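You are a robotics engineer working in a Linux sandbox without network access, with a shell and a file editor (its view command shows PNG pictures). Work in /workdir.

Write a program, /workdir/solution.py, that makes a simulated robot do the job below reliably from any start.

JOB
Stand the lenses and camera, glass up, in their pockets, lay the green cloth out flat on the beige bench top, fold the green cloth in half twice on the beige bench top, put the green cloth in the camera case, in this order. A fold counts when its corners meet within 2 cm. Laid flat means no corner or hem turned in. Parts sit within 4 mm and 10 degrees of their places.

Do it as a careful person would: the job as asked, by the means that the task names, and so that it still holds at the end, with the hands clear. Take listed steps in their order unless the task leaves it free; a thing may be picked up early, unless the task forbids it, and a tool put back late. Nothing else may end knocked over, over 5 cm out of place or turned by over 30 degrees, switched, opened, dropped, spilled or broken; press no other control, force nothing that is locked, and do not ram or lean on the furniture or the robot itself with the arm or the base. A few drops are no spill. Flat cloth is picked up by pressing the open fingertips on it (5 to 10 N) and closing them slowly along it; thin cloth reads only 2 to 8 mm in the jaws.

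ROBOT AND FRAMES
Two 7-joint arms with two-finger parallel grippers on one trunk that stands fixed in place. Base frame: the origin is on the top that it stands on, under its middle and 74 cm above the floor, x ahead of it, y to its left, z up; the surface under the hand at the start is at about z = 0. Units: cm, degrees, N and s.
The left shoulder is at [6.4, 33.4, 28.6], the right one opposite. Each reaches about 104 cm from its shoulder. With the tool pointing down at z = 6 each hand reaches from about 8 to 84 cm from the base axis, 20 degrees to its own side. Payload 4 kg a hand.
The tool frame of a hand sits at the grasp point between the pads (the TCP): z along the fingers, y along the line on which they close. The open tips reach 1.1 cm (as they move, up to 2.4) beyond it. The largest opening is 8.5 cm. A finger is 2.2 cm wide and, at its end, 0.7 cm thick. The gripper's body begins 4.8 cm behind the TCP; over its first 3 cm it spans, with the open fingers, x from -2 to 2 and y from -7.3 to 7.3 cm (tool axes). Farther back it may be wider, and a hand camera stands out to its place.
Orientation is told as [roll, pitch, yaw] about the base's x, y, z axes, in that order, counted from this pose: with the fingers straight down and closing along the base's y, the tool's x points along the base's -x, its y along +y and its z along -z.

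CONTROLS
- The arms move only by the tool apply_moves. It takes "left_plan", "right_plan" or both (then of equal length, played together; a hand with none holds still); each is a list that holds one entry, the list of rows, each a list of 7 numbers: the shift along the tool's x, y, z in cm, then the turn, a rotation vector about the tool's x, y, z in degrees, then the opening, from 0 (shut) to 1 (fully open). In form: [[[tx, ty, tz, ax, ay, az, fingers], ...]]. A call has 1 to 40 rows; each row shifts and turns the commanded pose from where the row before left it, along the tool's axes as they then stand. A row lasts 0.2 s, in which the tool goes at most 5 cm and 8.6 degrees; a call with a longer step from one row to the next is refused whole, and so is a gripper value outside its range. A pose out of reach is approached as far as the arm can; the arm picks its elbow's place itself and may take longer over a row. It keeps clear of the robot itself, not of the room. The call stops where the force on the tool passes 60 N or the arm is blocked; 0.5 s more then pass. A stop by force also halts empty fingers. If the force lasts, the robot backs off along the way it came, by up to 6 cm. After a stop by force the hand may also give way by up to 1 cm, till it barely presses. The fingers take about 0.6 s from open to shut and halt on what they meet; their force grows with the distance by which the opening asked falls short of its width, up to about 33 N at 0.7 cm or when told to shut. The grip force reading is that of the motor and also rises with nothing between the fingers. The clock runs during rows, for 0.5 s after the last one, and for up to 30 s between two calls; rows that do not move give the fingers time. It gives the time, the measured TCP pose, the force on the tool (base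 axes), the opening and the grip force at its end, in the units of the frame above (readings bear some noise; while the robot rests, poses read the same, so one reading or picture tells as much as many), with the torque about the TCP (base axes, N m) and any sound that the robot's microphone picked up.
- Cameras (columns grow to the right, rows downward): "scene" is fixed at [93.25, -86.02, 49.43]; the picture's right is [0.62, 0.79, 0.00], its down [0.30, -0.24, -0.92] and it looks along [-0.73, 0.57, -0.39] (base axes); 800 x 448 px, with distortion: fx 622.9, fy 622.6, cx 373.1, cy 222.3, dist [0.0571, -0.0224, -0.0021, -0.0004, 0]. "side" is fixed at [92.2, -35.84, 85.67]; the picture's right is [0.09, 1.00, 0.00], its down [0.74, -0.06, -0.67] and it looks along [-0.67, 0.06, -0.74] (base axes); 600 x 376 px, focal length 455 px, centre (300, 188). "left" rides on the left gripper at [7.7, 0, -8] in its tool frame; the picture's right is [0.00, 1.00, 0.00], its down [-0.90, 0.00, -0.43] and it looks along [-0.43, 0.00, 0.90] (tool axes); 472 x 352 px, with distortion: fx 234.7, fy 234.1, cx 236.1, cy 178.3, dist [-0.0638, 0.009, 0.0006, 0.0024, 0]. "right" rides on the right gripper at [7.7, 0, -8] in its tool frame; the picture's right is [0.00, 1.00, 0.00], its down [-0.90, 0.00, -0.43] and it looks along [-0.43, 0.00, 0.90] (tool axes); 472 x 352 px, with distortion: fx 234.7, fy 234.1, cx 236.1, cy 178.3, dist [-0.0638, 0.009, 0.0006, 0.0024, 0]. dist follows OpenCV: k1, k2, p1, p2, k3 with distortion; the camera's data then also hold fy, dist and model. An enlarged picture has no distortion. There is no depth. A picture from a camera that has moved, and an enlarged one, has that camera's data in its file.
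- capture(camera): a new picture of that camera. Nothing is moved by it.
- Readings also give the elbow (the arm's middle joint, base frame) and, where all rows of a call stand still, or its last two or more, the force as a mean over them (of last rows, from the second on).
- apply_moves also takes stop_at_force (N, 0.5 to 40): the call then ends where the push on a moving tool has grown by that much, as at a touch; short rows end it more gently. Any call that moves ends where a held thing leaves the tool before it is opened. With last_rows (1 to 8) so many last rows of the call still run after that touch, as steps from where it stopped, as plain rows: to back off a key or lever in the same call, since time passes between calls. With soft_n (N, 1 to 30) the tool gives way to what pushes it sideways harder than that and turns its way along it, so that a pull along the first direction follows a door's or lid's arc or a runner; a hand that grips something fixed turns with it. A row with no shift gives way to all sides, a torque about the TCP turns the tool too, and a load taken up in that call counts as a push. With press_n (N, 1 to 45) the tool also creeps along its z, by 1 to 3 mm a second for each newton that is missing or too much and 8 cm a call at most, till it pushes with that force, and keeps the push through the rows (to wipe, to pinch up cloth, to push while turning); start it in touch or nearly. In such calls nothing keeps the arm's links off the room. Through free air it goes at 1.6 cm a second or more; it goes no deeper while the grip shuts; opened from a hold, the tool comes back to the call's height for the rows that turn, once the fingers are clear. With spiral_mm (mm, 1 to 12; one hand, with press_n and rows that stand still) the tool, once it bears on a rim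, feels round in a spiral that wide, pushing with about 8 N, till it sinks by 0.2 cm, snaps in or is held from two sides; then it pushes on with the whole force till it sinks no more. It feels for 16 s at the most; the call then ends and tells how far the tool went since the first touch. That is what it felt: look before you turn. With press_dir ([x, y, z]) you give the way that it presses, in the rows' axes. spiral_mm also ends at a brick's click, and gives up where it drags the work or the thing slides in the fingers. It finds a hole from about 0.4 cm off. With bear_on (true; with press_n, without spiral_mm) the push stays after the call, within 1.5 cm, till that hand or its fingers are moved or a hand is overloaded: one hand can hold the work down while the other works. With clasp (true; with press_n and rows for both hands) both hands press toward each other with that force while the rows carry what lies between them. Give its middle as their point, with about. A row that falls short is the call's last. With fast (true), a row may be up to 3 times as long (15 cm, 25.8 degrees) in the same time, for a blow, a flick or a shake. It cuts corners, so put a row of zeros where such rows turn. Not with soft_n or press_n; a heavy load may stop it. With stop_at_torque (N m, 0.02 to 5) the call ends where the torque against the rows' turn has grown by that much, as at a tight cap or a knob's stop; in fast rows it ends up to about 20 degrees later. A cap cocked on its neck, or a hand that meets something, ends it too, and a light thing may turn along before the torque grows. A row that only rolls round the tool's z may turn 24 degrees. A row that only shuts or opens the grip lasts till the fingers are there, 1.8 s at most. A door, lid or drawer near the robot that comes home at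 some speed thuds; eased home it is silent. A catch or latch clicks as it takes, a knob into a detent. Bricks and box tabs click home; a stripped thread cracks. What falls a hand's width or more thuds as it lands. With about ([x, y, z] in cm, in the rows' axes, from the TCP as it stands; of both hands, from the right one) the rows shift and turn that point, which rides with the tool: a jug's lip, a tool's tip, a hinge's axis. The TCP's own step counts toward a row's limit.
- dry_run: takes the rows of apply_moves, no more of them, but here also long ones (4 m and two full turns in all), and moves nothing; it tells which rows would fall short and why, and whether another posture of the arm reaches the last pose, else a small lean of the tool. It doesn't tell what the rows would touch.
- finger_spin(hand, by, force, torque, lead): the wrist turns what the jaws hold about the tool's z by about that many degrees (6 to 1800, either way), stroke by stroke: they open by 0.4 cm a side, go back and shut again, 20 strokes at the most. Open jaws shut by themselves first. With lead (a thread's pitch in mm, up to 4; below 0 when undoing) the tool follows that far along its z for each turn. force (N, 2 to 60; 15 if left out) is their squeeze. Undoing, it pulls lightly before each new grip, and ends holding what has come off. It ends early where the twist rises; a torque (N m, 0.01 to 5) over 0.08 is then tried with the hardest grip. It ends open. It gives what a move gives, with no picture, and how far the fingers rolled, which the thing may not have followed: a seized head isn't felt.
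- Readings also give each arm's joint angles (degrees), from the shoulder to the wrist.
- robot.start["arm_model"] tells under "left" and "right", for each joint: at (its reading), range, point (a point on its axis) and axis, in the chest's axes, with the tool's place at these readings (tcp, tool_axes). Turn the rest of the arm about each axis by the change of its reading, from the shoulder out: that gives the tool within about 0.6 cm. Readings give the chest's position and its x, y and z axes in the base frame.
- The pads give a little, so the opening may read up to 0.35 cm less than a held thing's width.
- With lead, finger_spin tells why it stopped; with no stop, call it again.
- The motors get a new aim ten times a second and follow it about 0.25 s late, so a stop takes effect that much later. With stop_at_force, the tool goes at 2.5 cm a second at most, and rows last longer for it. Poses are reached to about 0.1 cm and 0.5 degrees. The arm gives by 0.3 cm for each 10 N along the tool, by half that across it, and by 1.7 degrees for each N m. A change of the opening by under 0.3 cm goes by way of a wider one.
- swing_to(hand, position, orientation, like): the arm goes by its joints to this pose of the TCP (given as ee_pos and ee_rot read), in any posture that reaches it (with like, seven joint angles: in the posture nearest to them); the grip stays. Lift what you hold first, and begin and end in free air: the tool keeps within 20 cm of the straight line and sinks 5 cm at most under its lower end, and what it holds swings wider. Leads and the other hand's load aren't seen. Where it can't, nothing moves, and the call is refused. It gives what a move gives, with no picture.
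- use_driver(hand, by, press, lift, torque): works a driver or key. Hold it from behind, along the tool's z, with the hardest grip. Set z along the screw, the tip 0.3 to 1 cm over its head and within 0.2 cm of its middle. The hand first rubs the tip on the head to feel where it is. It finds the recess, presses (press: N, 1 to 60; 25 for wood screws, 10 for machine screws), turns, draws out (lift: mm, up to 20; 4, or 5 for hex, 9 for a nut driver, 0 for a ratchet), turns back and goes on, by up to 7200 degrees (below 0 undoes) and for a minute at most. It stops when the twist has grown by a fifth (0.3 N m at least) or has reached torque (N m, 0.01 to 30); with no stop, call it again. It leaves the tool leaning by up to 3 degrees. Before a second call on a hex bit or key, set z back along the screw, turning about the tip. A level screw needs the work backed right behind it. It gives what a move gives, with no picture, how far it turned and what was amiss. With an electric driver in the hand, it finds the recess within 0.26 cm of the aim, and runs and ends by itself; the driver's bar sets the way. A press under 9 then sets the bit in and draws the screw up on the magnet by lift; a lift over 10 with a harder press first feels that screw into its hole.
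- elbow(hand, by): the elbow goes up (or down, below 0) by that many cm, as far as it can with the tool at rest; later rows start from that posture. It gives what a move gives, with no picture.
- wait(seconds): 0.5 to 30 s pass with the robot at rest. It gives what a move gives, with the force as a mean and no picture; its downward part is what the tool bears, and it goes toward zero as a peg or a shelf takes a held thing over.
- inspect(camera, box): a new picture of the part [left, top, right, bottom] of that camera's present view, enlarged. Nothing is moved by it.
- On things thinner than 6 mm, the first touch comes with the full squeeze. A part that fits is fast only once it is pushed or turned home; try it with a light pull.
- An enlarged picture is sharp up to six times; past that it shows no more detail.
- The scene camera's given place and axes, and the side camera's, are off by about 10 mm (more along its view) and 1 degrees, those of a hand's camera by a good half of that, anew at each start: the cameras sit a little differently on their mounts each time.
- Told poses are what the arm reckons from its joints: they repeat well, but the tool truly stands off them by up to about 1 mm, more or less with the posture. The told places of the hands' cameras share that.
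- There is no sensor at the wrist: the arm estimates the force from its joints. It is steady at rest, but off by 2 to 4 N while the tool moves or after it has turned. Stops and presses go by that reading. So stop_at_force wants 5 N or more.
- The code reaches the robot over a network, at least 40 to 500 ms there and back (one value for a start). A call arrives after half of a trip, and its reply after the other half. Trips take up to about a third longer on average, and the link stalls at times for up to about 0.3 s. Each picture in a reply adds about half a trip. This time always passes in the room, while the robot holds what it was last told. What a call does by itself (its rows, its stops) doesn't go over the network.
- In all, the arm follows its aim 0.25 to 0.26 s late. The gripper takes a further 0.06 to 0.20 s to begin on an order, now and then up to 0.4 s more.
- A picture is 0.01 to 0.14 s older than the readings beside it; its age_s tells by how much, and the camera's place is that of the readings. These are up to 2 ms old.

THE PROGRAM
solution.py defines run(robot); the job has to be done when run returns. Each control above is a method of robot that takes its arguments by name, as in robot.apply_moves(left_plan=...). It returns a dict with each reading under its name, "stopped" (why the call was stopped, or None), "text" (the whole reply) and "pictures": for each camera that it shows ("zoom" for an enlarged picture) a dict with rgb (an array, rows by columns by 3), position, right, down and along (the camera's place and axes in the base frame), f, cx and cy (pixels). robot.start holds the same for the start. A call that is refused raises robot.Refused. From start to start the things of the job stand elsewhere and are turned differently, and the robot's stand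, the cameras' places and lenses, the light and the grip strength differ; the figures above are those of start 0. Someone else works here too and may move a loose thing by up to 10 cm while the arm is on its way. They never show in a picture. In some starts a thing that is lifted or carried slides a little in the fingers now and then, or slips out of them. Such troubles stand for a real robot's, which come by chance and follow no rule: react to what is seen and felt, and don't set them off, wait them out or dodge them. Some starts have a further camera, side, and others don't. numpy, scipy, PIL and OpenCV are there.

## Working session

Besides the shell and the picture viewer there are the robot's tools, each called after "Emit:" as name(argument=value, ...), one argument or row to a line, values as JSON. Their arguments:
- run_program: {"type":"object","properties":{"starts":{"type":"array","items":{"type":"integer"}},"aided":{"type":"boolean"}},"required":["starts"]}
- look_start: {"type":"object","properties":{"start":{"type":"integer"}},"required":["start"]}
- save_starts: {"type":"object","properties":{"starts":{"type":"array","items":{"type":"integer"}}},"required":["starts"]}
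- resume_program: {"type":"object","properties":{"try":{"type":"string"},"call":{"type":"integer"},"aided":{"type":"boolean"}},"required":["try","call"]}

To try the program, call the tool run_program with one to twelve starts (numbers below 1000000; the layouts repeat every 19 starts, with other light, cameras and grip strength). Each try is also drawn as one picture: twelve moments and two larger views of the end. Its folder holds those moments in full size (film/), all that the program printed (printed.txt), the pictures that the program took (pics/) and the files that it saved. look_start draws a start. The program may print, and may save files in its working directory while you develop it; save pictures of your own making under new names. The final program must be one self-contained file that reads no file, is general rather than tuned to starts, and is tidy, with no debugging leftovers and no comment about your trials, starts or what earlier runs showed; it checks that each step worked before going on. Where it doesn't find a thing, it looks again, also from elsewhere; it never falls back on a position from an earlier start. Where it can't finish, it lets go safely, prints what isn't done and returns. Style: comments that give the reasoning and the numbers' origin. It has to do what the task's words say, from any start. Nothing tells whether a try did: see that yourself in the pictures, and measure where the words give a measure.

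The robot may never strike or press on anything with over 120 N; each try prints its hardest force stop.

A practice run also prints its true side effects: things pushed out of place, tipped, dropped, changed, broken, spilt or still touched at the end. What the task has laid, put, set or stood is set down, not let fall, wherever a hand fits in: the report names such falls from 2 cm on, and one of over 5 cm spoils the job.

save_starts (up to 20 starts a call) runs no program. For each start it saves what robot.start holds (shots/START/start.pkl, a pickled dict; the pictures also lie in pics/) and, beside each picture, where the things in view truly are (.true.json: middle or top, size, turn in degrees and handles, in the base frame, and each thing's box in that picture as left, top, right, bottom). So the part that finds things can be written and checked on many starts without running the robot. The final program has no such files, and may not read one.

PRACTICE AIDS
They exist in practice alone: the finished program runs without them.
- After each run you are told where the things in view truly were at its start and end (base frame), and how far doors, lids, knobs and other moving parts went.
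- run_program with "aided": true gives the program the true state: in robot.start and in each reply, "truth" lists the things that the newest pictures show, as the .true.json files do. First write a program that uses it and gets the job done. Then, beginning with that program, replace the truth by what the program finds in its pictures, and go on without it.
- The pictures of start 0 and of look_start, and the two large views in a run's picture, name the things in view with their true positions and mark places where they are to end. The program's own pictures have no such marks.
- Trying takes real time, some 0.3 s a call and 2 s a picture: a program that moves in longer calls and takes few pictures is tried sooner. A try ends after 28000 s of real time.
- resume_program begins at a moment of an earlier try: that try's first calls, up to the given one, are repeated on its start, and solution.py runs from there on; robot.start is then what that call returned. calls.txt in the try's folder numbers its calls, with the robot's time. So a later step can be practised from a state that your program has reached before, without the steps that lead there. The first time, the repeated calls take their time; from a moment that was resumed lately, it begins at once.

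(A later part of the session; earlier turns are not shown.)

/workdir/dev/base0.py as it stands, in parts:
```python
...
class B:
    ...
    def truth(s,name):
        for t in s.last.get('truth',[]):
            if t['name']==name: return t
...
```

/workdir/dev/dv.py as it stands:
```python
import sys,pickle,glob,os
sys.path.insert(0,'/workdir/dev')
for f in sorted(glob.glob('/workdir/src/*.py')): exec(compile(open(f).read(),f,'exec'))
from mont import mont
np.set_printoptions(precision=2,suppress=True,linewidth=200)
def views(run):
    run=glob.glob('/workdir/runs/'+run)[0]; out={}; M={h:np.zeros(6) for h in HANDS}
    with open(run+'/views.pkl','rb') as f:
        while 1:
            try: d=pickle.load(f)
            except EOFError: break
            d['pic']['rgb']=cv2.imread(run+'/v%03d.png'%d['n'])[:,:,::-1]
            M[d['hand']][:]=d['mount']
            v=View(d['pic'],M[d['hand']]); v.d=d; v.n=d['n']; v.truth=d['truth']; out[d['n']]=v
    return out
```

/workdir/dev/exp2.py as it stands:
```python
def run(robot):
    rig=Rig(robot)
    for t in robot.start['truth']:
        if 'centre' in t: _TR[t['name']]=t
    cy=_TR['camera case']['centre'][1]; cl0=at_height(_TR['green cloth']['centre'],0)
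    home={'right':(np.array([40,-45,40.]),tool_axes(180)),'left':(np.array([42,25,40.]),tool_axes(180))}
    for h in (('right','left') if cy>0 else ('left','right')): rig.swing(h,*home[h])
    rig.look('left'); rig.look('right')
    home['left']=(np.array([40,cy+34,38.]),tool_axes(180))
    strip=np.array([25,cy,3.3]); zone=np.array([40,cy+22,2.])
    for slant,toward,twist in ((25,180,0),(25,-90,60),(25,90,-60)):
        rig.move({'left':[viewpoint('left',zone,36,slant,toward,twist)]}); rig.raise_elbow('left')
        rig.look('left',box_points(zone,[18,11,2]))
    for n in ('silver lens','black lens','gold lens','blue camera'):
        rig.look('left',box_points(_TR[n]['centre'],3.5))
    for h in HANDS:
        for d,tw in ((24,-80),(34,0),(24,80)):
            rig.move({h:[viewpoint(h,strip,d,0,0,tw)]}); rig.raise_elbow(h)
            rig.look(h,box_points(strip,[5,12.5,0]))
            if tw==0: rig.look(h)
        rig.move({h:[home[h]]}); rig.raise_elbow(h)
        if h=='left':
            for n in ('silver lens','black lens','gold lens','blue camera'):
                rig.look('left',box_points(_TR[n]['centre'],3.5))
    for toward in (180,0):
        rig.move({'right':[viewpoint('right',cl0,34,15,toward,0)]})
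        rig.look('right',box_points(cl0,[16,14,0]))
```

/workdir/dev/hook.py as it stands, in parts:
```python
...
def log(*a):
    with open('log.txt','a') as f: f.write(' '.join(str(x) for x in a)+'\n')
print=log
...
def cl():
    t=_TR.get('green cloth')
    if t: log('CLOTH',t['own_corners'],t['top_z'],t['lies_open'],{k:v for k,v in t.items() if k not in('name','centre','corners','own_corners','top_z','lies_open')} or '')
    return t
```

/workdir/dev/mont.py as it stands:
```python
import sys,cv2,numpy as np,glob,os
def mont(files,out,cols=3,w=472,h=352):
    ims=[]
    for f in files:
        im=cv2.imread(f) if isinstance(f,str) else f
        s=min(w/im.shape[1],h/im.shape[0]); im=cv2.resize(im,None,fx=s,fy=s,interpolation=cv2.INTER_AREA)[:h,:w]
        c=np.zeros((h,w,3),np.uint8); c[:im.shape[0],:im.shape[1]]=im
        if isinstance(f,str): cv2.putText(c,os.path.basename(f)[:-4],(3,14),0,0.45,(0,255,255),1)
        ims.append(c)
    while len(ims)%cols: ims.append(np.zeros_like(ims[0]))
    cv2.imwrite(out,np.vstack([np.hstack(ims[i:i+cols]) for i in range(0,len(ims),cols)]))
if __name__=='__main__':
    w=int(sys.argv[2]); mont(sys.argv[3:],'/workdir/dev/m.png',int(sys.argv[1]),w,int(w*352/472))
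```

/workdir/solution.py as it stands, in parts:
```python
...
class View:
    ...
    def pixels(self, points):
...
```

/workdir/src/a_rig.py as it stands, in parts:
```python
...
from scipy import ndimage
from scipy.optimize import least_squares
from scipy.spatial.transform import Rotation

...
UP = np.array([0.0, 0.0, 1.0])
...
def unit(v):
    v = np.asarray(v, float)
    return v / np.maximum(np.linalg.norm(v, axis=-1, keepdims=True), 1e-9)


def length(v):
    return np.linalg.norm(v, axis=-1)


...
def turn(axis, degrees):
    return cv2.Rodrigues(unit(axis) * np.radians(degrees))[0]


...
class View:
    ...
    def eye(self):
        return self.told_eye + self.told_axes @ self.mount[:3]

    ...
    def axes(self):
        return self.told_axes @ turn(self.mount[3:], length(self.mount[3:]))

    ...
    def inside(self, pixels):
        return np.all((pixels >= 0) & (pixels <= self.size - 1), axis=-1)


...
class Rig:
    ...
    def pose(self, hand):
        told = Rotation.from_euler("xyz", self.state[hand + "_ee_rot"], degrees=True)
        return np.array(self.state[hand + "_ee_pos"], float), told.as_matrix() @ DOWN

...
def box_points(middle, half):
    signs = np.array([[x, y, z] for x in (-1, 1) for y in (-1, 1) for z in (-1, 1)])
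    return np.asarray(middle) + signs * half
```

View /workdir/dev/m.png

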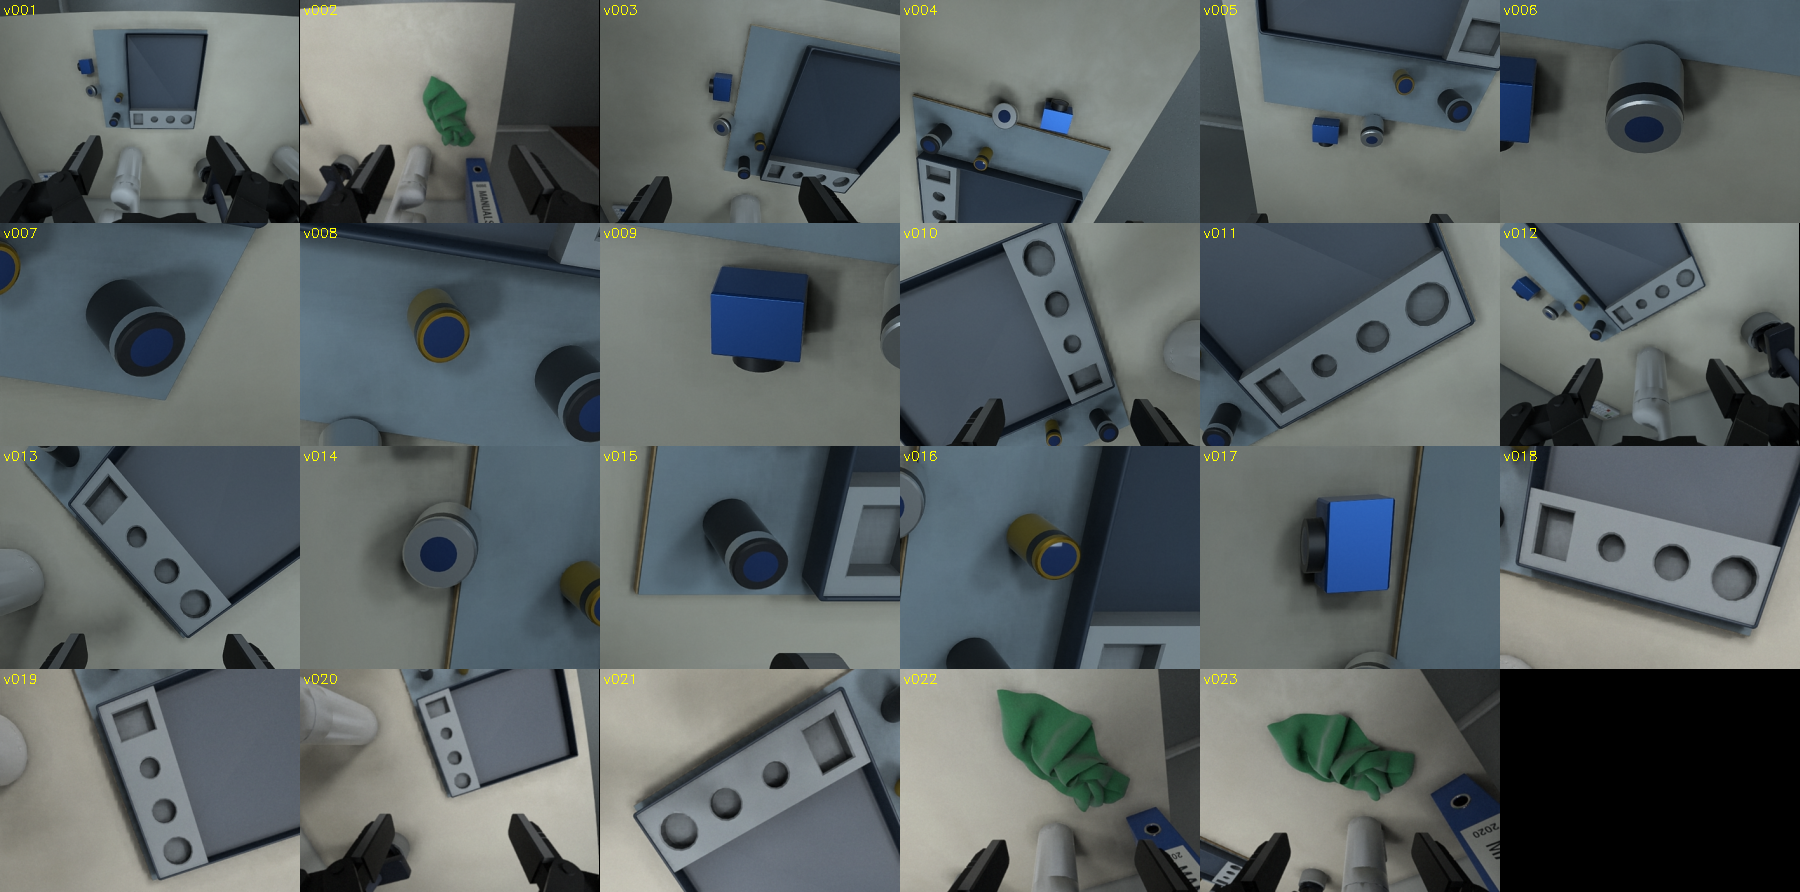

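```bash
cd /workdir
cat > src/d_clothsee.py <<'EOF'


# ---------------------------------------------------------------- seeing the cloth

def greenness(view):
    """About 0 on bench, case and robot, 0.2 to 0.4 on the cloth; shadows don't change it."""
    rgb = cv2.GaussianBlur(view.rgb.astype(np.float32), (0, 0), 0.7) + 6
    total = rgb.sum(axis=2)
    pale = (np.ptp(rgb, axis=2) < 0.09 * total) & (total > np.percentile(total, 60))
    if pale.sum() > 500:  # the bench tells the colour cast
        rgb /= np.median(rgb[pale], axis=0)
    red, green, blue = np.moveaxis(rgb, 2, 0)
    return np.minimum((green - red) / (green + red), 3 * (green - blue) / (green + blue) + 0.08)
EOF
cd dev; cat > t1.py <<'EOF'
from dv import *
def ortho(v,c,half,s=10,z=0,img=None):
    X,Y=np.meshgrid(np.arange(-half,half,1/s)+c[0],np.arange(-half,half,1/s)+c[1],indexing='ij')
    uv=v.pixels(np.dstack([X,Y,X*0+z])).astype(np.float32)
    return cv2.remap(v.rgb[:,:,::-1] if img is None else img,uv[...,0],uv[...,1],cv2.INTER_LINEAR)
if __name__=='__main__':
  ims=[]
  for s in (3,4,6,7,8,9,10,13,15,16,17,18):
    V=views(f'006_start{s}'); v=V[22]; t=v.truth['green cloth']; c=np.array(t['centre'])
    o=ortho(v,c,17,12); g=ortho(v,c,17,12,img=greenness(v))
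    o=cv2.convertScaleAbs(o,alpha=1.3)
    cs,_=cv2.findContours((g>0.06).astype(np.uint8),cv2.RETR_LIST,cv2.CHAIN_APPROX_NONE); cv2.drawContours(o,cs,-1,(255,0,255),1)
    for q in t['own_corners']: cv2.circle(o,tuple(((np.array(q)-c)[1::-1]*12+204).astype(int).tolist()),4,(0,0,255),1)
    cv2.putText(o,str(s),(5,20),0,.6,(0,0,255)); ims.append(o)
  mont(ims,'m.png',4,408,408)
EOF
python3 t1.py
```

```text
(no output)
```

View /workdir/dev/m.png

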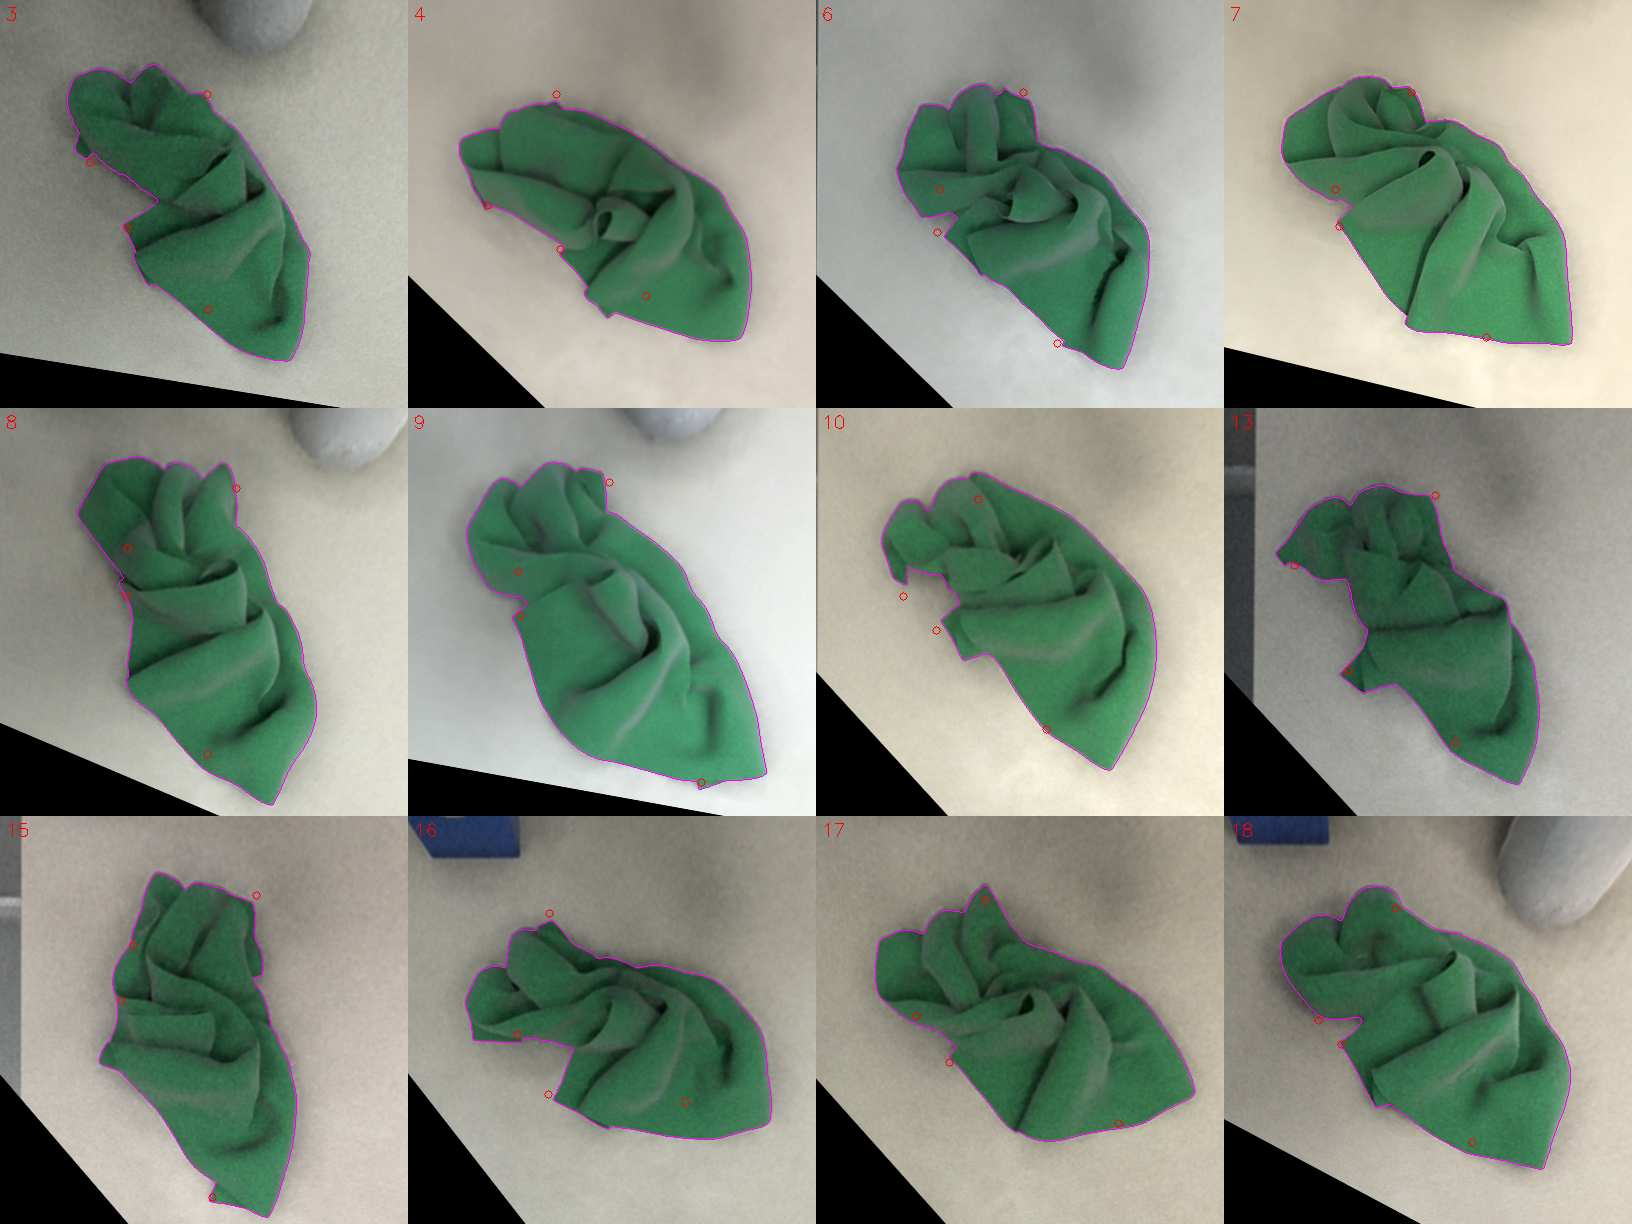

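```bash
cd /workdir/dev; cat > t2.py <<'EOF'
from t1 import *
ims=[]
for s,n in ((9,11),(9,19),(17,10),(4,18)):
    V=views(f'006_start{s}'); v=V[n]; cy=v.truth['camera case']['centre'][1]
    o=ortho(v,[25,cy],13,35,3.3)[8*35-20:18*35]
    print(v.eye)
    ims.append(cv2.convertScaleAbs(o,alpha=1.4))
cv2.imwrite('m.png',np.vstack([np.hstack(ims[:2]),np.hstack(ims[2:])]))
EOF
python3 t2.py
```

```text
[36.89 13.81 34.34]
[25.15 21.03 37.22]
[25.14 -9.1  27.16]
[24.82 -9.03 27.1 ]
```

View /workdir/dev/m.png

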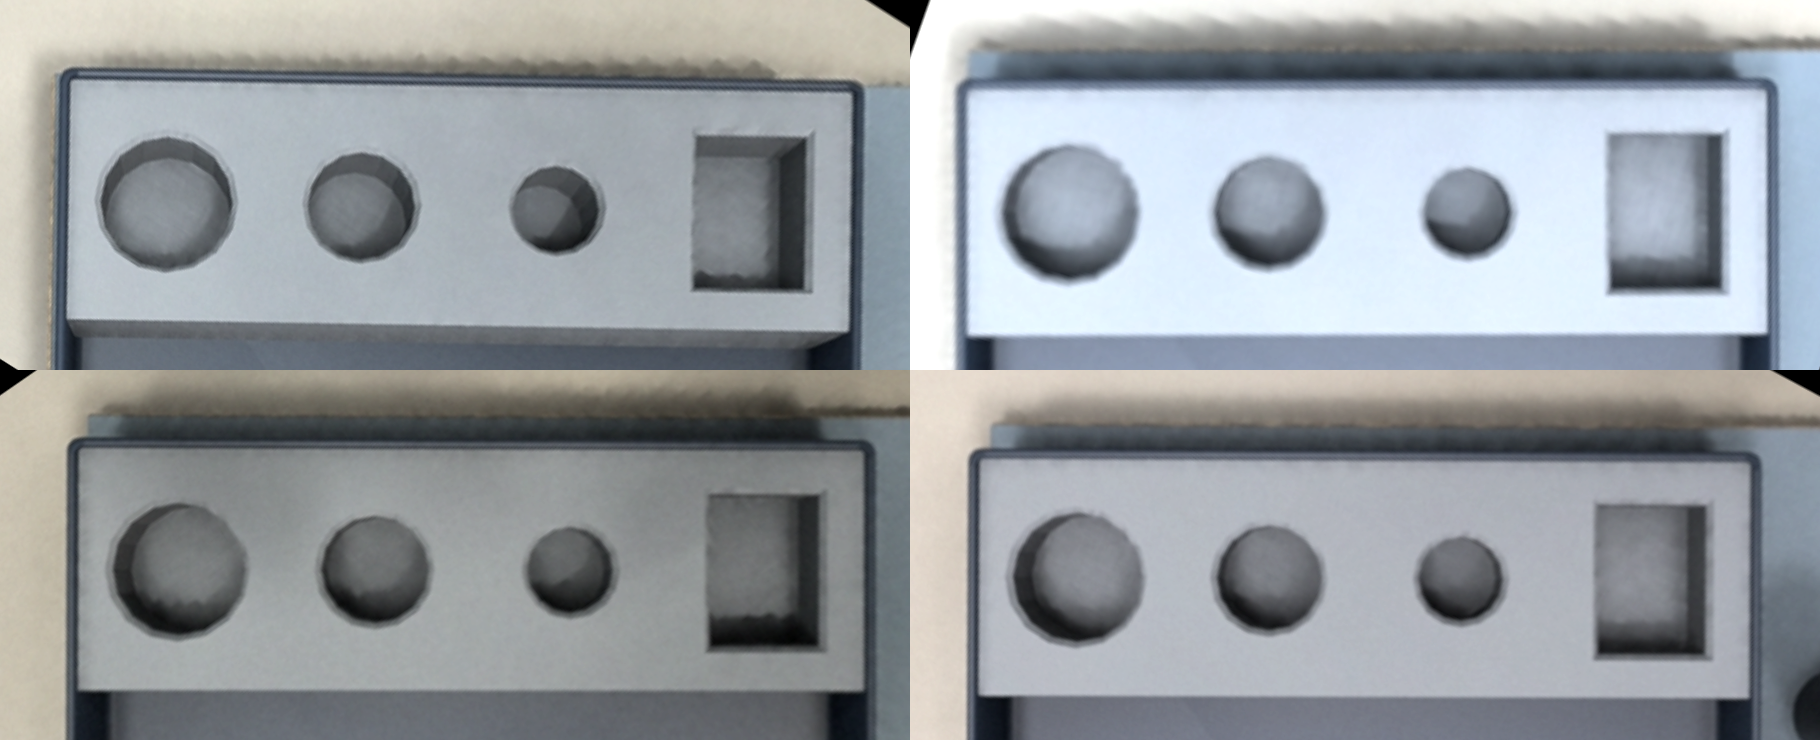

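```bash
cd /workdir; cat > src/b_case.py <<'EOF'


# ---------------------------------------------------------------- measuring in pictures

def sample(image, pixels):
    """The image's values at these pixels, interpolated."""
    flat = pixels.reshape(-1, pixels.shape[-2], 2).astype(np.float32)
    values = cv2.remap(image, flat, None, cv2.INTER_LINEAR, borderMode=cv2.BORDER_REPLICATE)
    return values.reshape(pixels.shape[:-1] + image.shape[2:])


def plane_grid(low, high, step, z):
    x, y = np.meshgrid(*(np.arange(low[k], high[k], step) for k in (0, 1)), indexing="ij")
    return np.dstack([x, y, np.full_like(x, z)])


def log_colours(view):
    """In logarithms an edge is as strong in dim light as in bright; 12 drowns the grain."""
    return np.log(cv2.GaussianBlur(view.rgb.astype(np.float32), (0, 0), 0.8) + 12)


def find_edges(view, image, points, tangents, reach, falling=False):
    """Looks up to reach cm to both sides of a model's edge points for the picture's edge. Gives
    its pixels, the normals and weights. With falling, only an edge counts that is dark on the
    right of the tangent as seen from the camera."""
    pixels = view.pixels(points)
    along = unit(view.pixels(points + 0.01 * tangents) - pixels)
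    normals = np.c_[-along[:, 1], along[:, 0]]
    span = max(reach * view.focal[0] / length(points.mean(axis=0) - view.eye), 2.0)
    steps = np.arange(-np.ceil(span), np.ceil(span) + 0.25, 0.5)
    profile = sample(image, pixels[:, None] + steps[:, None] * normals[:, None])
    change = profile[:, :-4] - profile[:, 4:]
    change = change if falling else length(change)
    steps = steps[2:-2]
    best = np.argmax((change * np.exp(-0.7 * (steps / span) ** 2))[:, 1:-1], axis=1) + 1
    before, peak, after = (change[np.arange(len(best)), best + k] for k in (-1, 0, 1))
    fine = np.clip(0.25 * (after - before) / np.maximum(2 * peak - before - after, 1e-6), -0.5, 0.5)
    weights = np.clip(peak / 0.15 - 0.15, 0, 1) * view.inside(pixels)
    return pixels + (steps[best] + fine)[:, None] * normals, normals, weights


def edge_errors(view, points, found):
    """How far (cm) the points show from the edges found for them."""
    pixels, normals, weights = found
    scale = length(points - view.eye) / view.focal[0]
    return ((view.pixels(points) - pixels) * normals).sum(axis=1) * weights * scale


def rectangle(low, high, step):
    """Points and tangents anticlockwise round a rectangle in the plane z = 0."""
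    corners = np.array([[low[0], low[1], 0], [high[0], low[1], 0],
                        [high[0], high[1], 0], [low[0], high[1], 0]], float)
    points, tangents = [], []
    for a, b in zip(corners, np.roll(corners, -1, axis=0)):
        count = max(int(length(b - a) / step), 1)
        points.append(a + np.outer((np.arange(count) + 0.5) / count, b - a))
        tangents.append(np.tile(unit(b - a), (count, 1)))
    return np.vstack(points), np.vstack(tangents)


def within(points, low, high, margin=0.0):
    return np.all((points[..., :2] > np.subtract(low, margin))
                  & (points[..., :2] < np.add(high, margin)), axis=-1)


# ---------------------------------------------------------------- the case

class Case:
    """The case on its board. Its own axes start on the bench under its middle, with x from the
    foam strip toward the open bay. The sizes were measured in enlarged pictures."""

    BOARD = (-16.5, -12.0), (16.5, 21.0)
    RIM = (-15.3, -11.4), (15.3, 11.4)
    FOAM = (-15.05, -11.15), (-8.2, 11.15)
    BAY = (-8.2, -11.15), (15.05, 11.15)
    BOARD_Z, BAY_Z, FOAM_Z, RIM_Z = 0.9, 1.3, 3.3, 3.5
    POCKET_X = -11.65
    POCKET_Y = {"silver lens": -8.4, "black lens": -2.8, "gold lens": 2.8, "blue camera": 8.4}

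    def __init__(self, x, y, yaw):
        self.pose = np.array([x, y, yaw], float)
        self.origin = np.array([x, y, 0.0])
        self.axes = turn(UP, yaw)

    def to_base(self, points):
        return self.origin + np.asarray(points, float) @ self.axes.T

    def to_own(self, points):
        return (np.asarray(points, float) - self.origin) @ self.axes

    def pocket(self, name):
        return self.to_base([self.POCKET_X, self.POCKET_Y[name], self.FOAM_Z])

    def strip(self):
        return self.to_base(box_points([self.POCKET_X, 0, self.FOAM_Z], [5.0, 12.5, 0]))

    def height(self, points, margin=0.0):
        """The height of what stands under these points, with everything margin cm wider."""
        own = self.to_own(points)
        return np.select([within(own, *self.BAY, -margin), within(own, *self.FOAM, -margin),
                          within(own, *self.RIM, margin), within(own, *self.BOARD, margin)],
                         [self.BAY_Z, self.FOAM_Z, self.RIM_Z, self.BOARD_Z], 0.0)

    def darkness(self, points):
        """A sketch from above: about how much darker than the bench, in log red."""
        own = self.to_own(points)
        holes = [length(own[..., :2] - (self.POCKET_X, y)) < 1.6 for y in self.POCKET_Y.values()]
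        return np.select([np.any(holes, axis=0), within(own, *self.FOAM), within(own, *self.BAY),
                          within(own, *self.RIM, 0.2), within(own, *self.BOARD)],
                         [0.6, 0.15, 0.8, 1.1, 0.45], 0.0).astype(np.float32)

    def foam_outline(self, view):
        """The foam's outline in the case's axes; from outside, the rim hides the foam's own edge."""
        points, tangents = rectangle(*self.FOAM, 0.35)
        outward = np.cross(tangents, UP)
        behind_rim = (((self.to_own(view.eye) - points) * outward).sum(axis=1) > 0) & (outward[:, 0] < 0.5)
        points[:, 2] = np.where(behind_rim, self.RIM_Z, self.FOAM_Z)
        return points, tangents


def match_case(view, low, high, yaws, step, spot, half):
    """Slides the sketch of the case, a square round one spot of it, over the picture as it would
    look from straight above. Gives the best correlation and that case."""
    grid = plane_grid(np.subtract(low, half), np.add(high, half), step, Case.FOAM_Z)
    seen = -sample(log_colours(view)[..., 0], view.pixels(grid))
    patch = plane_grid((-half, -half), (half, half), step, 0)
    best = -1.0, None
    for yaw in yaws:
        case = Case(*(-turn(UP, yaw) @ spot)[:2], yaw)
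        mask = within(case.to_own(patch), *Case.RIM, 2.0).astype(np.float32)
        scores = np.nan_to_num(cv2.matchTemplate(seen, case.darkness(patch), cv2.TM_CCOEFF_NORMED,
                                                 mask=mask), posinf=0, neginf=0)
        scores[scores > 1] = 0  # a blank part of the picture divides by nothing
        where = np.unravel_index(scores.argmax(), scores.shape)
        if scores[where] > best[0]:
            best = scores[where], Case(*(grid[where] + half + case.origin)[:2], yaw)
    return best


def find_case(view):
    """The case to about 2 cm, or None."""
    score, case = match_case(view, (15, view.eye[1] - 45), (55, view.eye[1] + 45),
                             np.arange(0, 360, 5), 0.5, np.zeros(3), 20)
    return case if score > 0.55 else None


def fit_case(case, views, mounts=()):
    """Fits the case to the foam's outline in these views, and with it the cameras' mounts if
    given: an error of a mount turns with the hand, while the case stays. Also gives the median
    error left, in cm."""
    spot = np.array([Case.POCKET_X, 0, 0])
    near = case.to_base(spot)[:2]
    guesses = [match_case(view, near - 3.5, near + 3.5, case.pose[2] + np.arange(-4, 5), 0.2, spot, 13)[1]
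               if mounts else case for view in views]
    images = [log_colours(view)[..., 0] for view in views]
    outlines = [case.foam_outline(view) for view in views]

    def errors(values):
        for k, mount in enumerate(mounts):
            mount[:] = values[3 + 6 * k:9 + 6 * k]
        trial = Case(*values[:3])
        return np.concatenate([edge_errors(view, trial.to_base(points), edges)
                               for view, (points, _), edges in zip(views, outlines, found)]
                              + [0.05 * values[3:]])  # mounts are off by about 0.5 cm or degrees

    values = np.concatenate([case.pose, *mounts])
    for reach in (0.7, 0.3):
        found = [find_edges(view, image, guess.to_base(points), tangents @ guess.axes.T, reach, True)
                 for view, image, guess, (points, tangents) in zip(views, images, guesses, outlines)]
        values = least_squares(errors, values, loss="soft_l1", f_scale=0.05, max_nfev=30).x
        left = errors(values)
        guesses = [Case(*values[:3])] * len(views)
    return guesses[0], float(np.median(np.abs(left[left != 0])))
EOF
cd dev; cat > t3.py <<'EOF'
from dv import *
import time
S=(3,4,6,7,8,9,10,13,15,16,17,18)
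cal={}
for s in S:
    V=views(f'006_start{s}'); t=time.time()
    sc=match_case(V[1], (15, V[1].eye[1] - 45), (55, V[1].eye[1] + 45),np.arange(0, 360, 5), 0.5, np.zeros(3), 20)
    c=sc[1]; t1=time.time()
    out=[]
    for ns in ((10,11,13),(18,19,21)):
        c2,e=fit_case(c,[V[n] for n in ns],[V[ns[0]].mount]); out+=[c2.pose,round(e,3),V[ns[0]].mount]
    print(s,round(sc[0],2),c.pose,*out,'%.1f %.1f'%(t1-t,time.time()-t1))
EOF
python3 t3.py
```

```text
3 0.81 [37.   22.51  0.  ] [36.68 20.95 -0.27] 0.009 [ 0.84 -0.09 -0.99 -0.25 -0.16  0.66] [36.4  19.33 -8.37] 0.037 [-0.03 -0.15 -0.62 -0.07 -2.53  7.52] 0.5 0.6
4 0.7 [35.5  -8.45  0.  ] [36.49 -8.92 -0.12] 0.007 [-0.13 -0.52 -0.34  0.11  0.38 -0.2 ] [36.6  -9.16 -1.1 ] 0.007 [ 0.26  0.36 -0.2  -0.22 -0.47  0.73] 0.5 0.6
6 0.73 [37.   -8.09  0.  ] [36.49 -9.16 -0.3 ] 0.011 [ 0.66  0.18  0.14 -0.33 -0.2   0.17] [36.45 -8.99 -0.03] 0.008 [ 0.19  0.16 -0.55  0.05  0.64  0.09] 0.5 0.6
7 0.79 [37.   21.92  0.  ] [36.6  20.86 -0.33] 0.006 [ 0.73  0.49  0.27  0.08 -0.12 -0.26] [36.47 21.    0.01] 0.008 [-0.28 -0.36 -0.31 -0.28 -0.02 -0.15] 0.5 0.6
8 0.78 [37.5  20.95  0.  ] [36.54 20.72 -0.87] 0.008 [-0.27  0.57 -0.36 -0.05 -0.41  0.73] [36.47 20.68 -2.03] 0.019 [ 0.06  0.03  0.72 -0.1  -0.88  2.01] 0.5 0.5
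9 0.82 [37.   21.58  0.  ] [36.5  20.99 -0.31] 0.007 [ 0.06  0.08  0.31 -0.24  0.5  -0.39] [36.52 20.   -4.97] 0.022 [-0.39  0.3   1.    0.57 -1.34  4.89] 0.5 0.6
10 0.62 [ 44.    -7.02 180.  ] [ 44.    -7.02 180.  ] nan [0. 0. 0. 0. 0. 0.] [ 44.    -7.02 180.  ] nan [0. 0. 0. 0. 0. 0.] 0.5 0.5
13 0.7 [36.   -9.15  0.  ] [36.62 -9.31 -0.12] 0.01 [-0.14 -0.91 -0.32 -0.48 -0.32 -0.07] [36.26 -8.23  3.96] 0.035 [-1.28  0.73  1.11  0.29  2.84 -3.7 ] 0.5 0.6
15 0.7 [36.5  -8.05  0.  ] [36.46 -9.14 -0.13] 0.007 [ 0.05  0.21 -0.61  0.33 -0.1  -0.03] [36.54 -9.11 -0.66] 0.011 [ 0.05  0.28 -0.55 -0.66 -0.05  0.72] 0.5 0.6
16 0.72 [36.5  -8.59  0.  ] [36.66 -9.17 -0.33] 0.008 [ 0.54 -0.38  0.92  0.04  0.45  0.13] [36.11 -6.5  12.55] 0.034 [ -0.77   0.41  -0.43  -0.09   5.13 -11.49] 0.5 0.6
17 0.76 [36.5  -8.96  0.  ] [36.69 -9.13 -0.19] 0.014 [-0.74 -0.58  0.08 -0.36  0.62  0.27] [36.42 -9.61 -2.63] 0.045 [-0.1   0.05 -0.51 -0.02 -0.84  2.17] 0.5 0.6
18 0.84 [37.5  20.97  0.  ] [36.62 20.96 -0.04] 0.008 [-0.04  0.39  1.09 -0.13  0.04  0.53] [36.44 20.69 -1.67] 0.022 [-0.36 -0.35 -0.29 -0.65 -0.23  1.64] 0.5 0.6
numpy/_core/fromnumeric.py:3860: RuntimeWarning: Mean of empty slice.
  return _methods._mean(a, axis=axis, dtype=dtype,
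numpy/_core/_methods.py:144: RuntimeWarning: invalid value encountered in scalar divide
  ret = ret.dtype.type(ret / rcount)
```

```bash
cd /workdir; python3 dev/mont.py 4 400 runs/006_start{10,13,4,15}/v001.png
```

```text
(no output)
```

View /workdir/dev/m.png

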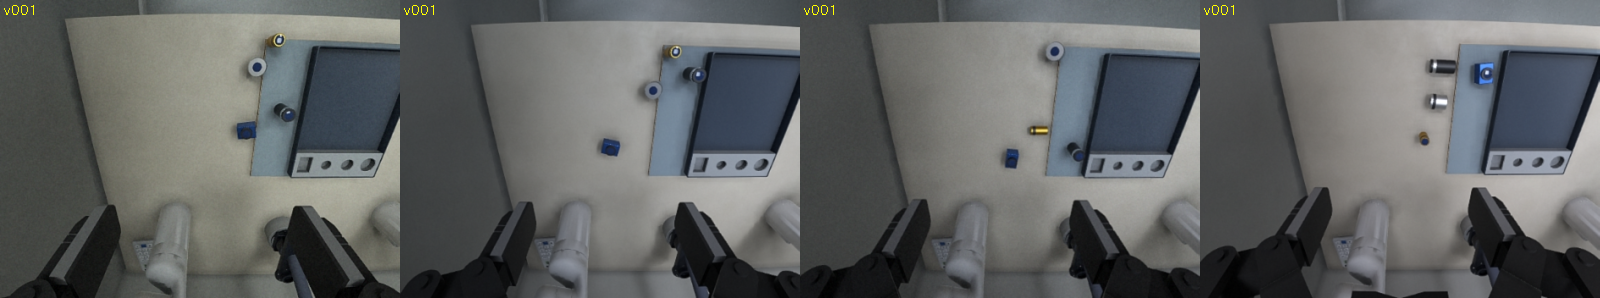

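```bash
cd /workdir; python3 - <<'EOF'
s=open('src/b_case.py').read()
s=s.replace("[0.6, 0.15, 0.8, 1.1, 0.45]","[0.8, 0.25, 1.0, 1.5, 0.5]")
s=s.replace('''def rectangle(''','''def settle(errors, values, pull, scale, rounds=6):
    """Gauss-Newton on errors(values), distrusting errors well over scale; pull weighs each
    value's own distance from zero against them."""
    for _ in range(rounds):
        now = errors(values)
        slopes = np.array([errors(values + 0.01 * step) - now for step in np.eye(len(values))]) / 0.01
        trust = 1 / (1 + (now / max(scale, 2 * np.median(np.abs(now)))) ** 2)
        values = values - np.linalg.solve((slopes * trust) @ slopes.T + np.diag(pull ** 2 + 1e-9),
                                          slopes @ (trust * now) + pull ** 2 * values)
    return values


def rectangle(''')
s=s.replace('''zip(views, outlines, found)]
                              + [0.05 * values[3:]])  # mounts are off by about 0.5 cm or degrees
''','''zip(views, outlines, found)])
''')
s=s.replace('''    for reach in (0.7, 0.3):''','''    # A mount is off by about 0.5 cm or degrees; a view's 170 points share an error of 0.02 cm.
    pull = np.r_[np.zeros(3), np.full(6 * len(mounts), 0.15)]
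    for reach in (0.7, 0.3):''')
s=s.replace('''least_squares(errors, values, loss="soft_l1", f_scale=0.05, max_nfev=30).x''','settle(errors, values, pull, 0.08)')
s=s.replace("float(np.median(np.abs(left[left != 0])))","float(np.median(np.where(left == 0, 1.0, np.abs(left))))")
open('src/b_case.py','w').write(s)
s=open('src/a_rig.py').read()
s=s.replace("from scipy.optimize import least_squares\n","")
open('src/a_rig.py','w').write(s)
EOF
cd dev; cat >> dv.py <<'EOF'
S6=(3,4,6,7,8,9,10,13,15,16,17,18)
def cal6(s):
    V=views(f'006_start{s}'); cy=V[10].truth['camera case']['centre'][1]
    c,e=fit_case(Case(36.5,cy,0),[V[n] for n in (1,10,11,13,18,19,21)],[V[1].mount,V[2].mount])
    return V,c,e
def ortho(v,c,half,s=10,z=0,img=None):
    X,Y=np.meshgrid(np.arange(-half,half,1/s)+c[0],np.arange(-half,half,1/s)+c[1],indexing='ij')
    uv=v.pixels(np.dstack([X,Y,X*0+z])).astype(np.float32)
    return cv2.remap(v.rgb[:,:,::-1] if img is None else img,uv[...,0],uv[...,1],cv2.INTER_LINEAR)
def dots(im,uv,col=(0,0,255),k=1,r=1):
    for q in np.reshape(uv,(-1,2)):
        if np.all(np.abs(q)<3000): cv2.circle(im,tuple(np.round(((q+.5)*k-.5)*16).astype(int).tolist()),int(16*r),col,-1,cv2.LINE_AA,4)
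EOF
cat > t3.py <<'EOF'
from dv import *
acc=[]
for s in S6:
    V,c,e=cal6(s); print(s,find_case(V[1]).pose,c.pose,round(e,3),V[1].mount,V[2].mount)
    for n in (10,13,18,19,21):
        g=plane_grid((-17,-13),(-6.5,13),0.02,3.3)
        acc.append(sample(V[n].rgb,V[n].pixels(c.to_base(g))).astype(float))
m=np.mean(acc,0)[:,:,::-1]; m=(m*255/m.max()).astype(np.uint8).copy()
for y,r in zip((-8.4,-2.8,2.8),(2.0,1.65,1.35)):
    a=np.linspace(0,6.28,24); dots(m,np.c_[(y+r*np.cos(a)+13)*50,(-11.65+17+r*np.sin(a))*50])
p,_=rectangle((-11.65-2.3,8.4-1.7),(-11.65+2.3,8.4+1.7),0.4); dots(m,(p[:,1::-1]+(13,17))*50)
p,_=rectangle(*Case.FOAM,0.4); dots(m,(p[:,1::-1]+(13,17))*50)
V,c,e=cal6(15); ims=[]
for n,name in ((14,'silver lens'),(15,'black lens')):
    t=V[n].truth[name]; ims.append(ortho(V[n],t['centre'],3.25,50,t['centre'][2]))
for s,n,name in ((4,16,'gold lens'),(8,17,'blue camera')):
    V,c,e=cal6(s);t=V[n].truth[name]; ims.append(ortho(V[n],t['centre'],3.25,50,t['centre'][2] if s==4 else 3.0))
cv2.imwrite('m.png',np.vstack([m,cv2.convertScaleAbs(np.hstack(ims),alpha=1.4)]))
EOF
python3 t3.py
```

```text
3 [36.5  21.34  0.  ] [36.67 20.97 -0.16] 0.036 [ 0.68 -0.36 -1.06 -0.75  0.15  0.65] [ 1.19  0.04  0.23  0.88 -2.4  -0.88]
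4 [36.5  -8.74  0.  ] [36.51 -8.91 -0.05] 0.02 [-0.21 -0.6  -0.36 -0.04  0.51 -0.25] [ 0.37  0.02 -0.26 -0.81 -0.53 -0.46]
6 [36.5  -8.68  0.  ] [36.47 -9.    0.09] 0.019 [ 0.59 -0.04  0.04 -0.87  0.01 -0.14] [ 0.16  0.11 -0.56 -0.04  0.75  0.01]
7 [36.5  21.33  0.  ] [36.58 20.86 -0.33] 0.026 [ 0.59  0.22  0.18 -0.46  0.11 -0.15] [ 0.21 -0.52 -0.39 -0.61 -0.72  0.07]
8 [36.5  21.35  0.  ] [36.54 21.03  0.33] 0.023 [-0.4   0.2  -0.48 -0.77  0.05 -0.33] [ 0.29 -0.19  0.64 -0.64 -0.6  -0.28]
9 [36.5  21.17  0.  ] [36.5  20.96 -0.31] 0.023 [-0.09 -0.06  0.25 -0.49  0.76 -0.29] [-0.12  0.11  0.95  0.19 -0.76  0.24]
10 [36.5  -8.73  0.  ] [36.51 -9.04 -0.14] 0.018 [-0.28 -0.32  1.76  0.02 -0.07 -0.1 ] [-0.34 -0.37  0.03  0.78 -0.23 -0.27]
13 [36.5  -8.91  0.  ] [36.45 -9.31 -0.26] 0.057 [-0.24 -1.1  -0.22 -0.9  -0.01 -0.08] [-0.32 -0.51  0.85 -1.8   0.59 -0.16]
15 [36.5  -8.96  0.  ] [36.49 -9.07  0.03] 0.024 [-0.08  0.02 -0.67 -0.05  0.1  -0.14] [-0.38  0.38 -0.48 -0.62  0.79  0.27]
16 [37.   -8.66  0.  ] [36.61 -9.08 -0.1 ] 0.037 [ 0.58 -0.5   0.86 -0.29  0.5  -0.1 ] [ 0.38 -0.02 -1.07 -0.56  0.34  0.19]
17 [36.5  -8.72  0.  ] [36.55 -9.03  0.22] 0.028 [-0.74 -0.66  0.23 -0.59  0.77  0.2 ] [ 0.15 -0.08 -0.84 -0.26 -0.39 -0.89]
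18 [36.5  21.49  0.  ] [36.55 21.02  0.24] 0.036 [-0.02  0.08  1.02 -0.75  0.14  0.35] [ 0.96 -0.34  0.37 -0.18 -1.75 -0.65]
```

View /workdir/dev/m.png

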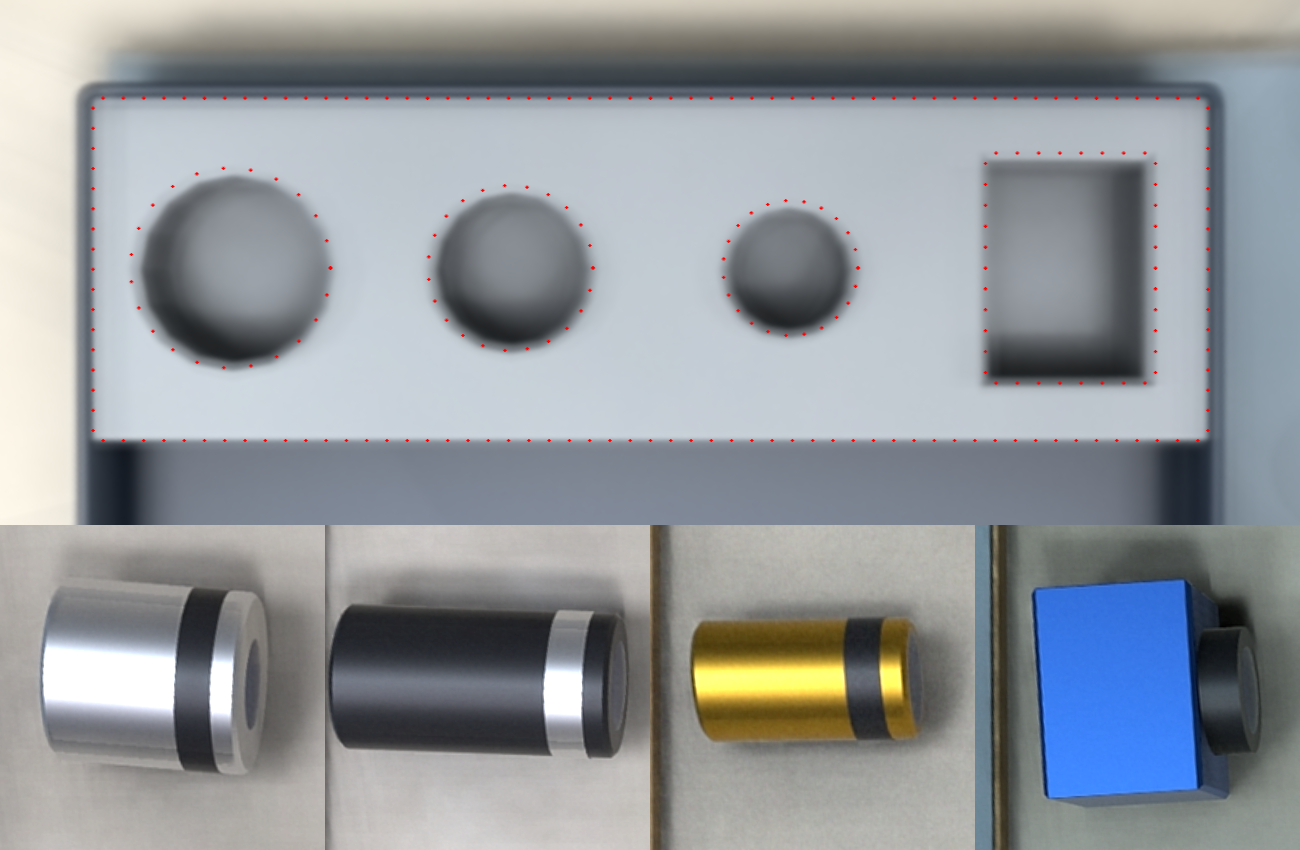

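```bash
cd /workdir; sed -i 's/POCKET_X = -11.65/POCKET_X = -11.6/' src/b_case.py
cd dev; cat > t4.py <<'EOF'
from dv import *
def trial(fz,off,grow):
    Case.FOAM_Z=fz; Case.FOAM=(-15.05-grow,-11.15-grow),(-8.2+grow,11.15+grow); R=[]
    for s in (4,6,7,8,9,10,15,16,17):
        V=views(f'006_start{s}'); cy=V[10].truth['camera case']['centre'][1]
        for v in V.values(): v.centre+=off
        c,e=fit_case(Case(36.5,cy,0),[V[n] for n in (1,10,11,13)],[V[1].mount])
        R.append([e*100,*(c.pose-[36.5,cy,0]),*V[1].mount])
    print(fz,off,grow,np.mean(R,0),np.std(R,0)[1:])
for a in ((3.3,0,0),(3.3,-.5,0),(3.1,-.5,0),(2.9,-.5,0),(3.3,-.5,.05),(3.1,-.5,.05)): trial(*a)
EOF
python3 t4.py
```

```text
3.3 0 0 [ 1.7   0.05 -0.04 -0.05 -0.01 -0.19  0.19 -0.38  0.31 -0.16] [0.08 0.08 0.15 0.43 0.33 0.7  0.26 0.3  0.15]
3.3 -0.5 0 [ 1.51  0.05 -0.03 -0.02 -0.01 -0.18  0.21 -0.28  0.24 -0.2 ] [0.08 0.08 0.14 0.43 0.35 0.7  0.23 0.31 0.17]
3.1 -0.5 0 [ 1.65  0.04 -0.02 -0.04 -0.   -0.23  0.4  -0.27  0.22 -0.19] [0.08 0.08 0.23 0.43 0.34 0.7  0.23 0.3  0.14]
2.9 -0.5 0 [ 1.59  0.04  0.01  0.02  0.01 -0.3   0.59 -0.28  0.19 -0.25] [0.08 0.08 0.25 0.43 0.31 0.7  0.25 0.32 0.14]
3.3 -0.5 0.05 [ 3.72  0.04 -0.05 -0.1   0.01 -0.13  0.04 -0.25  0.19 -0.12] [0.07 0.08 0.21 0.45 0.36 0.71 0.25 0.32 0.12]
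3.1 -0.5 0.05 [ 3.48  0.03 -0.02 -0.02  0.   -0.21  0.2  -0.3   0.19 -0.21] [0.07 0.1  0.3  0.45 0.36 0.72 0.21 0.33 0.22]
```

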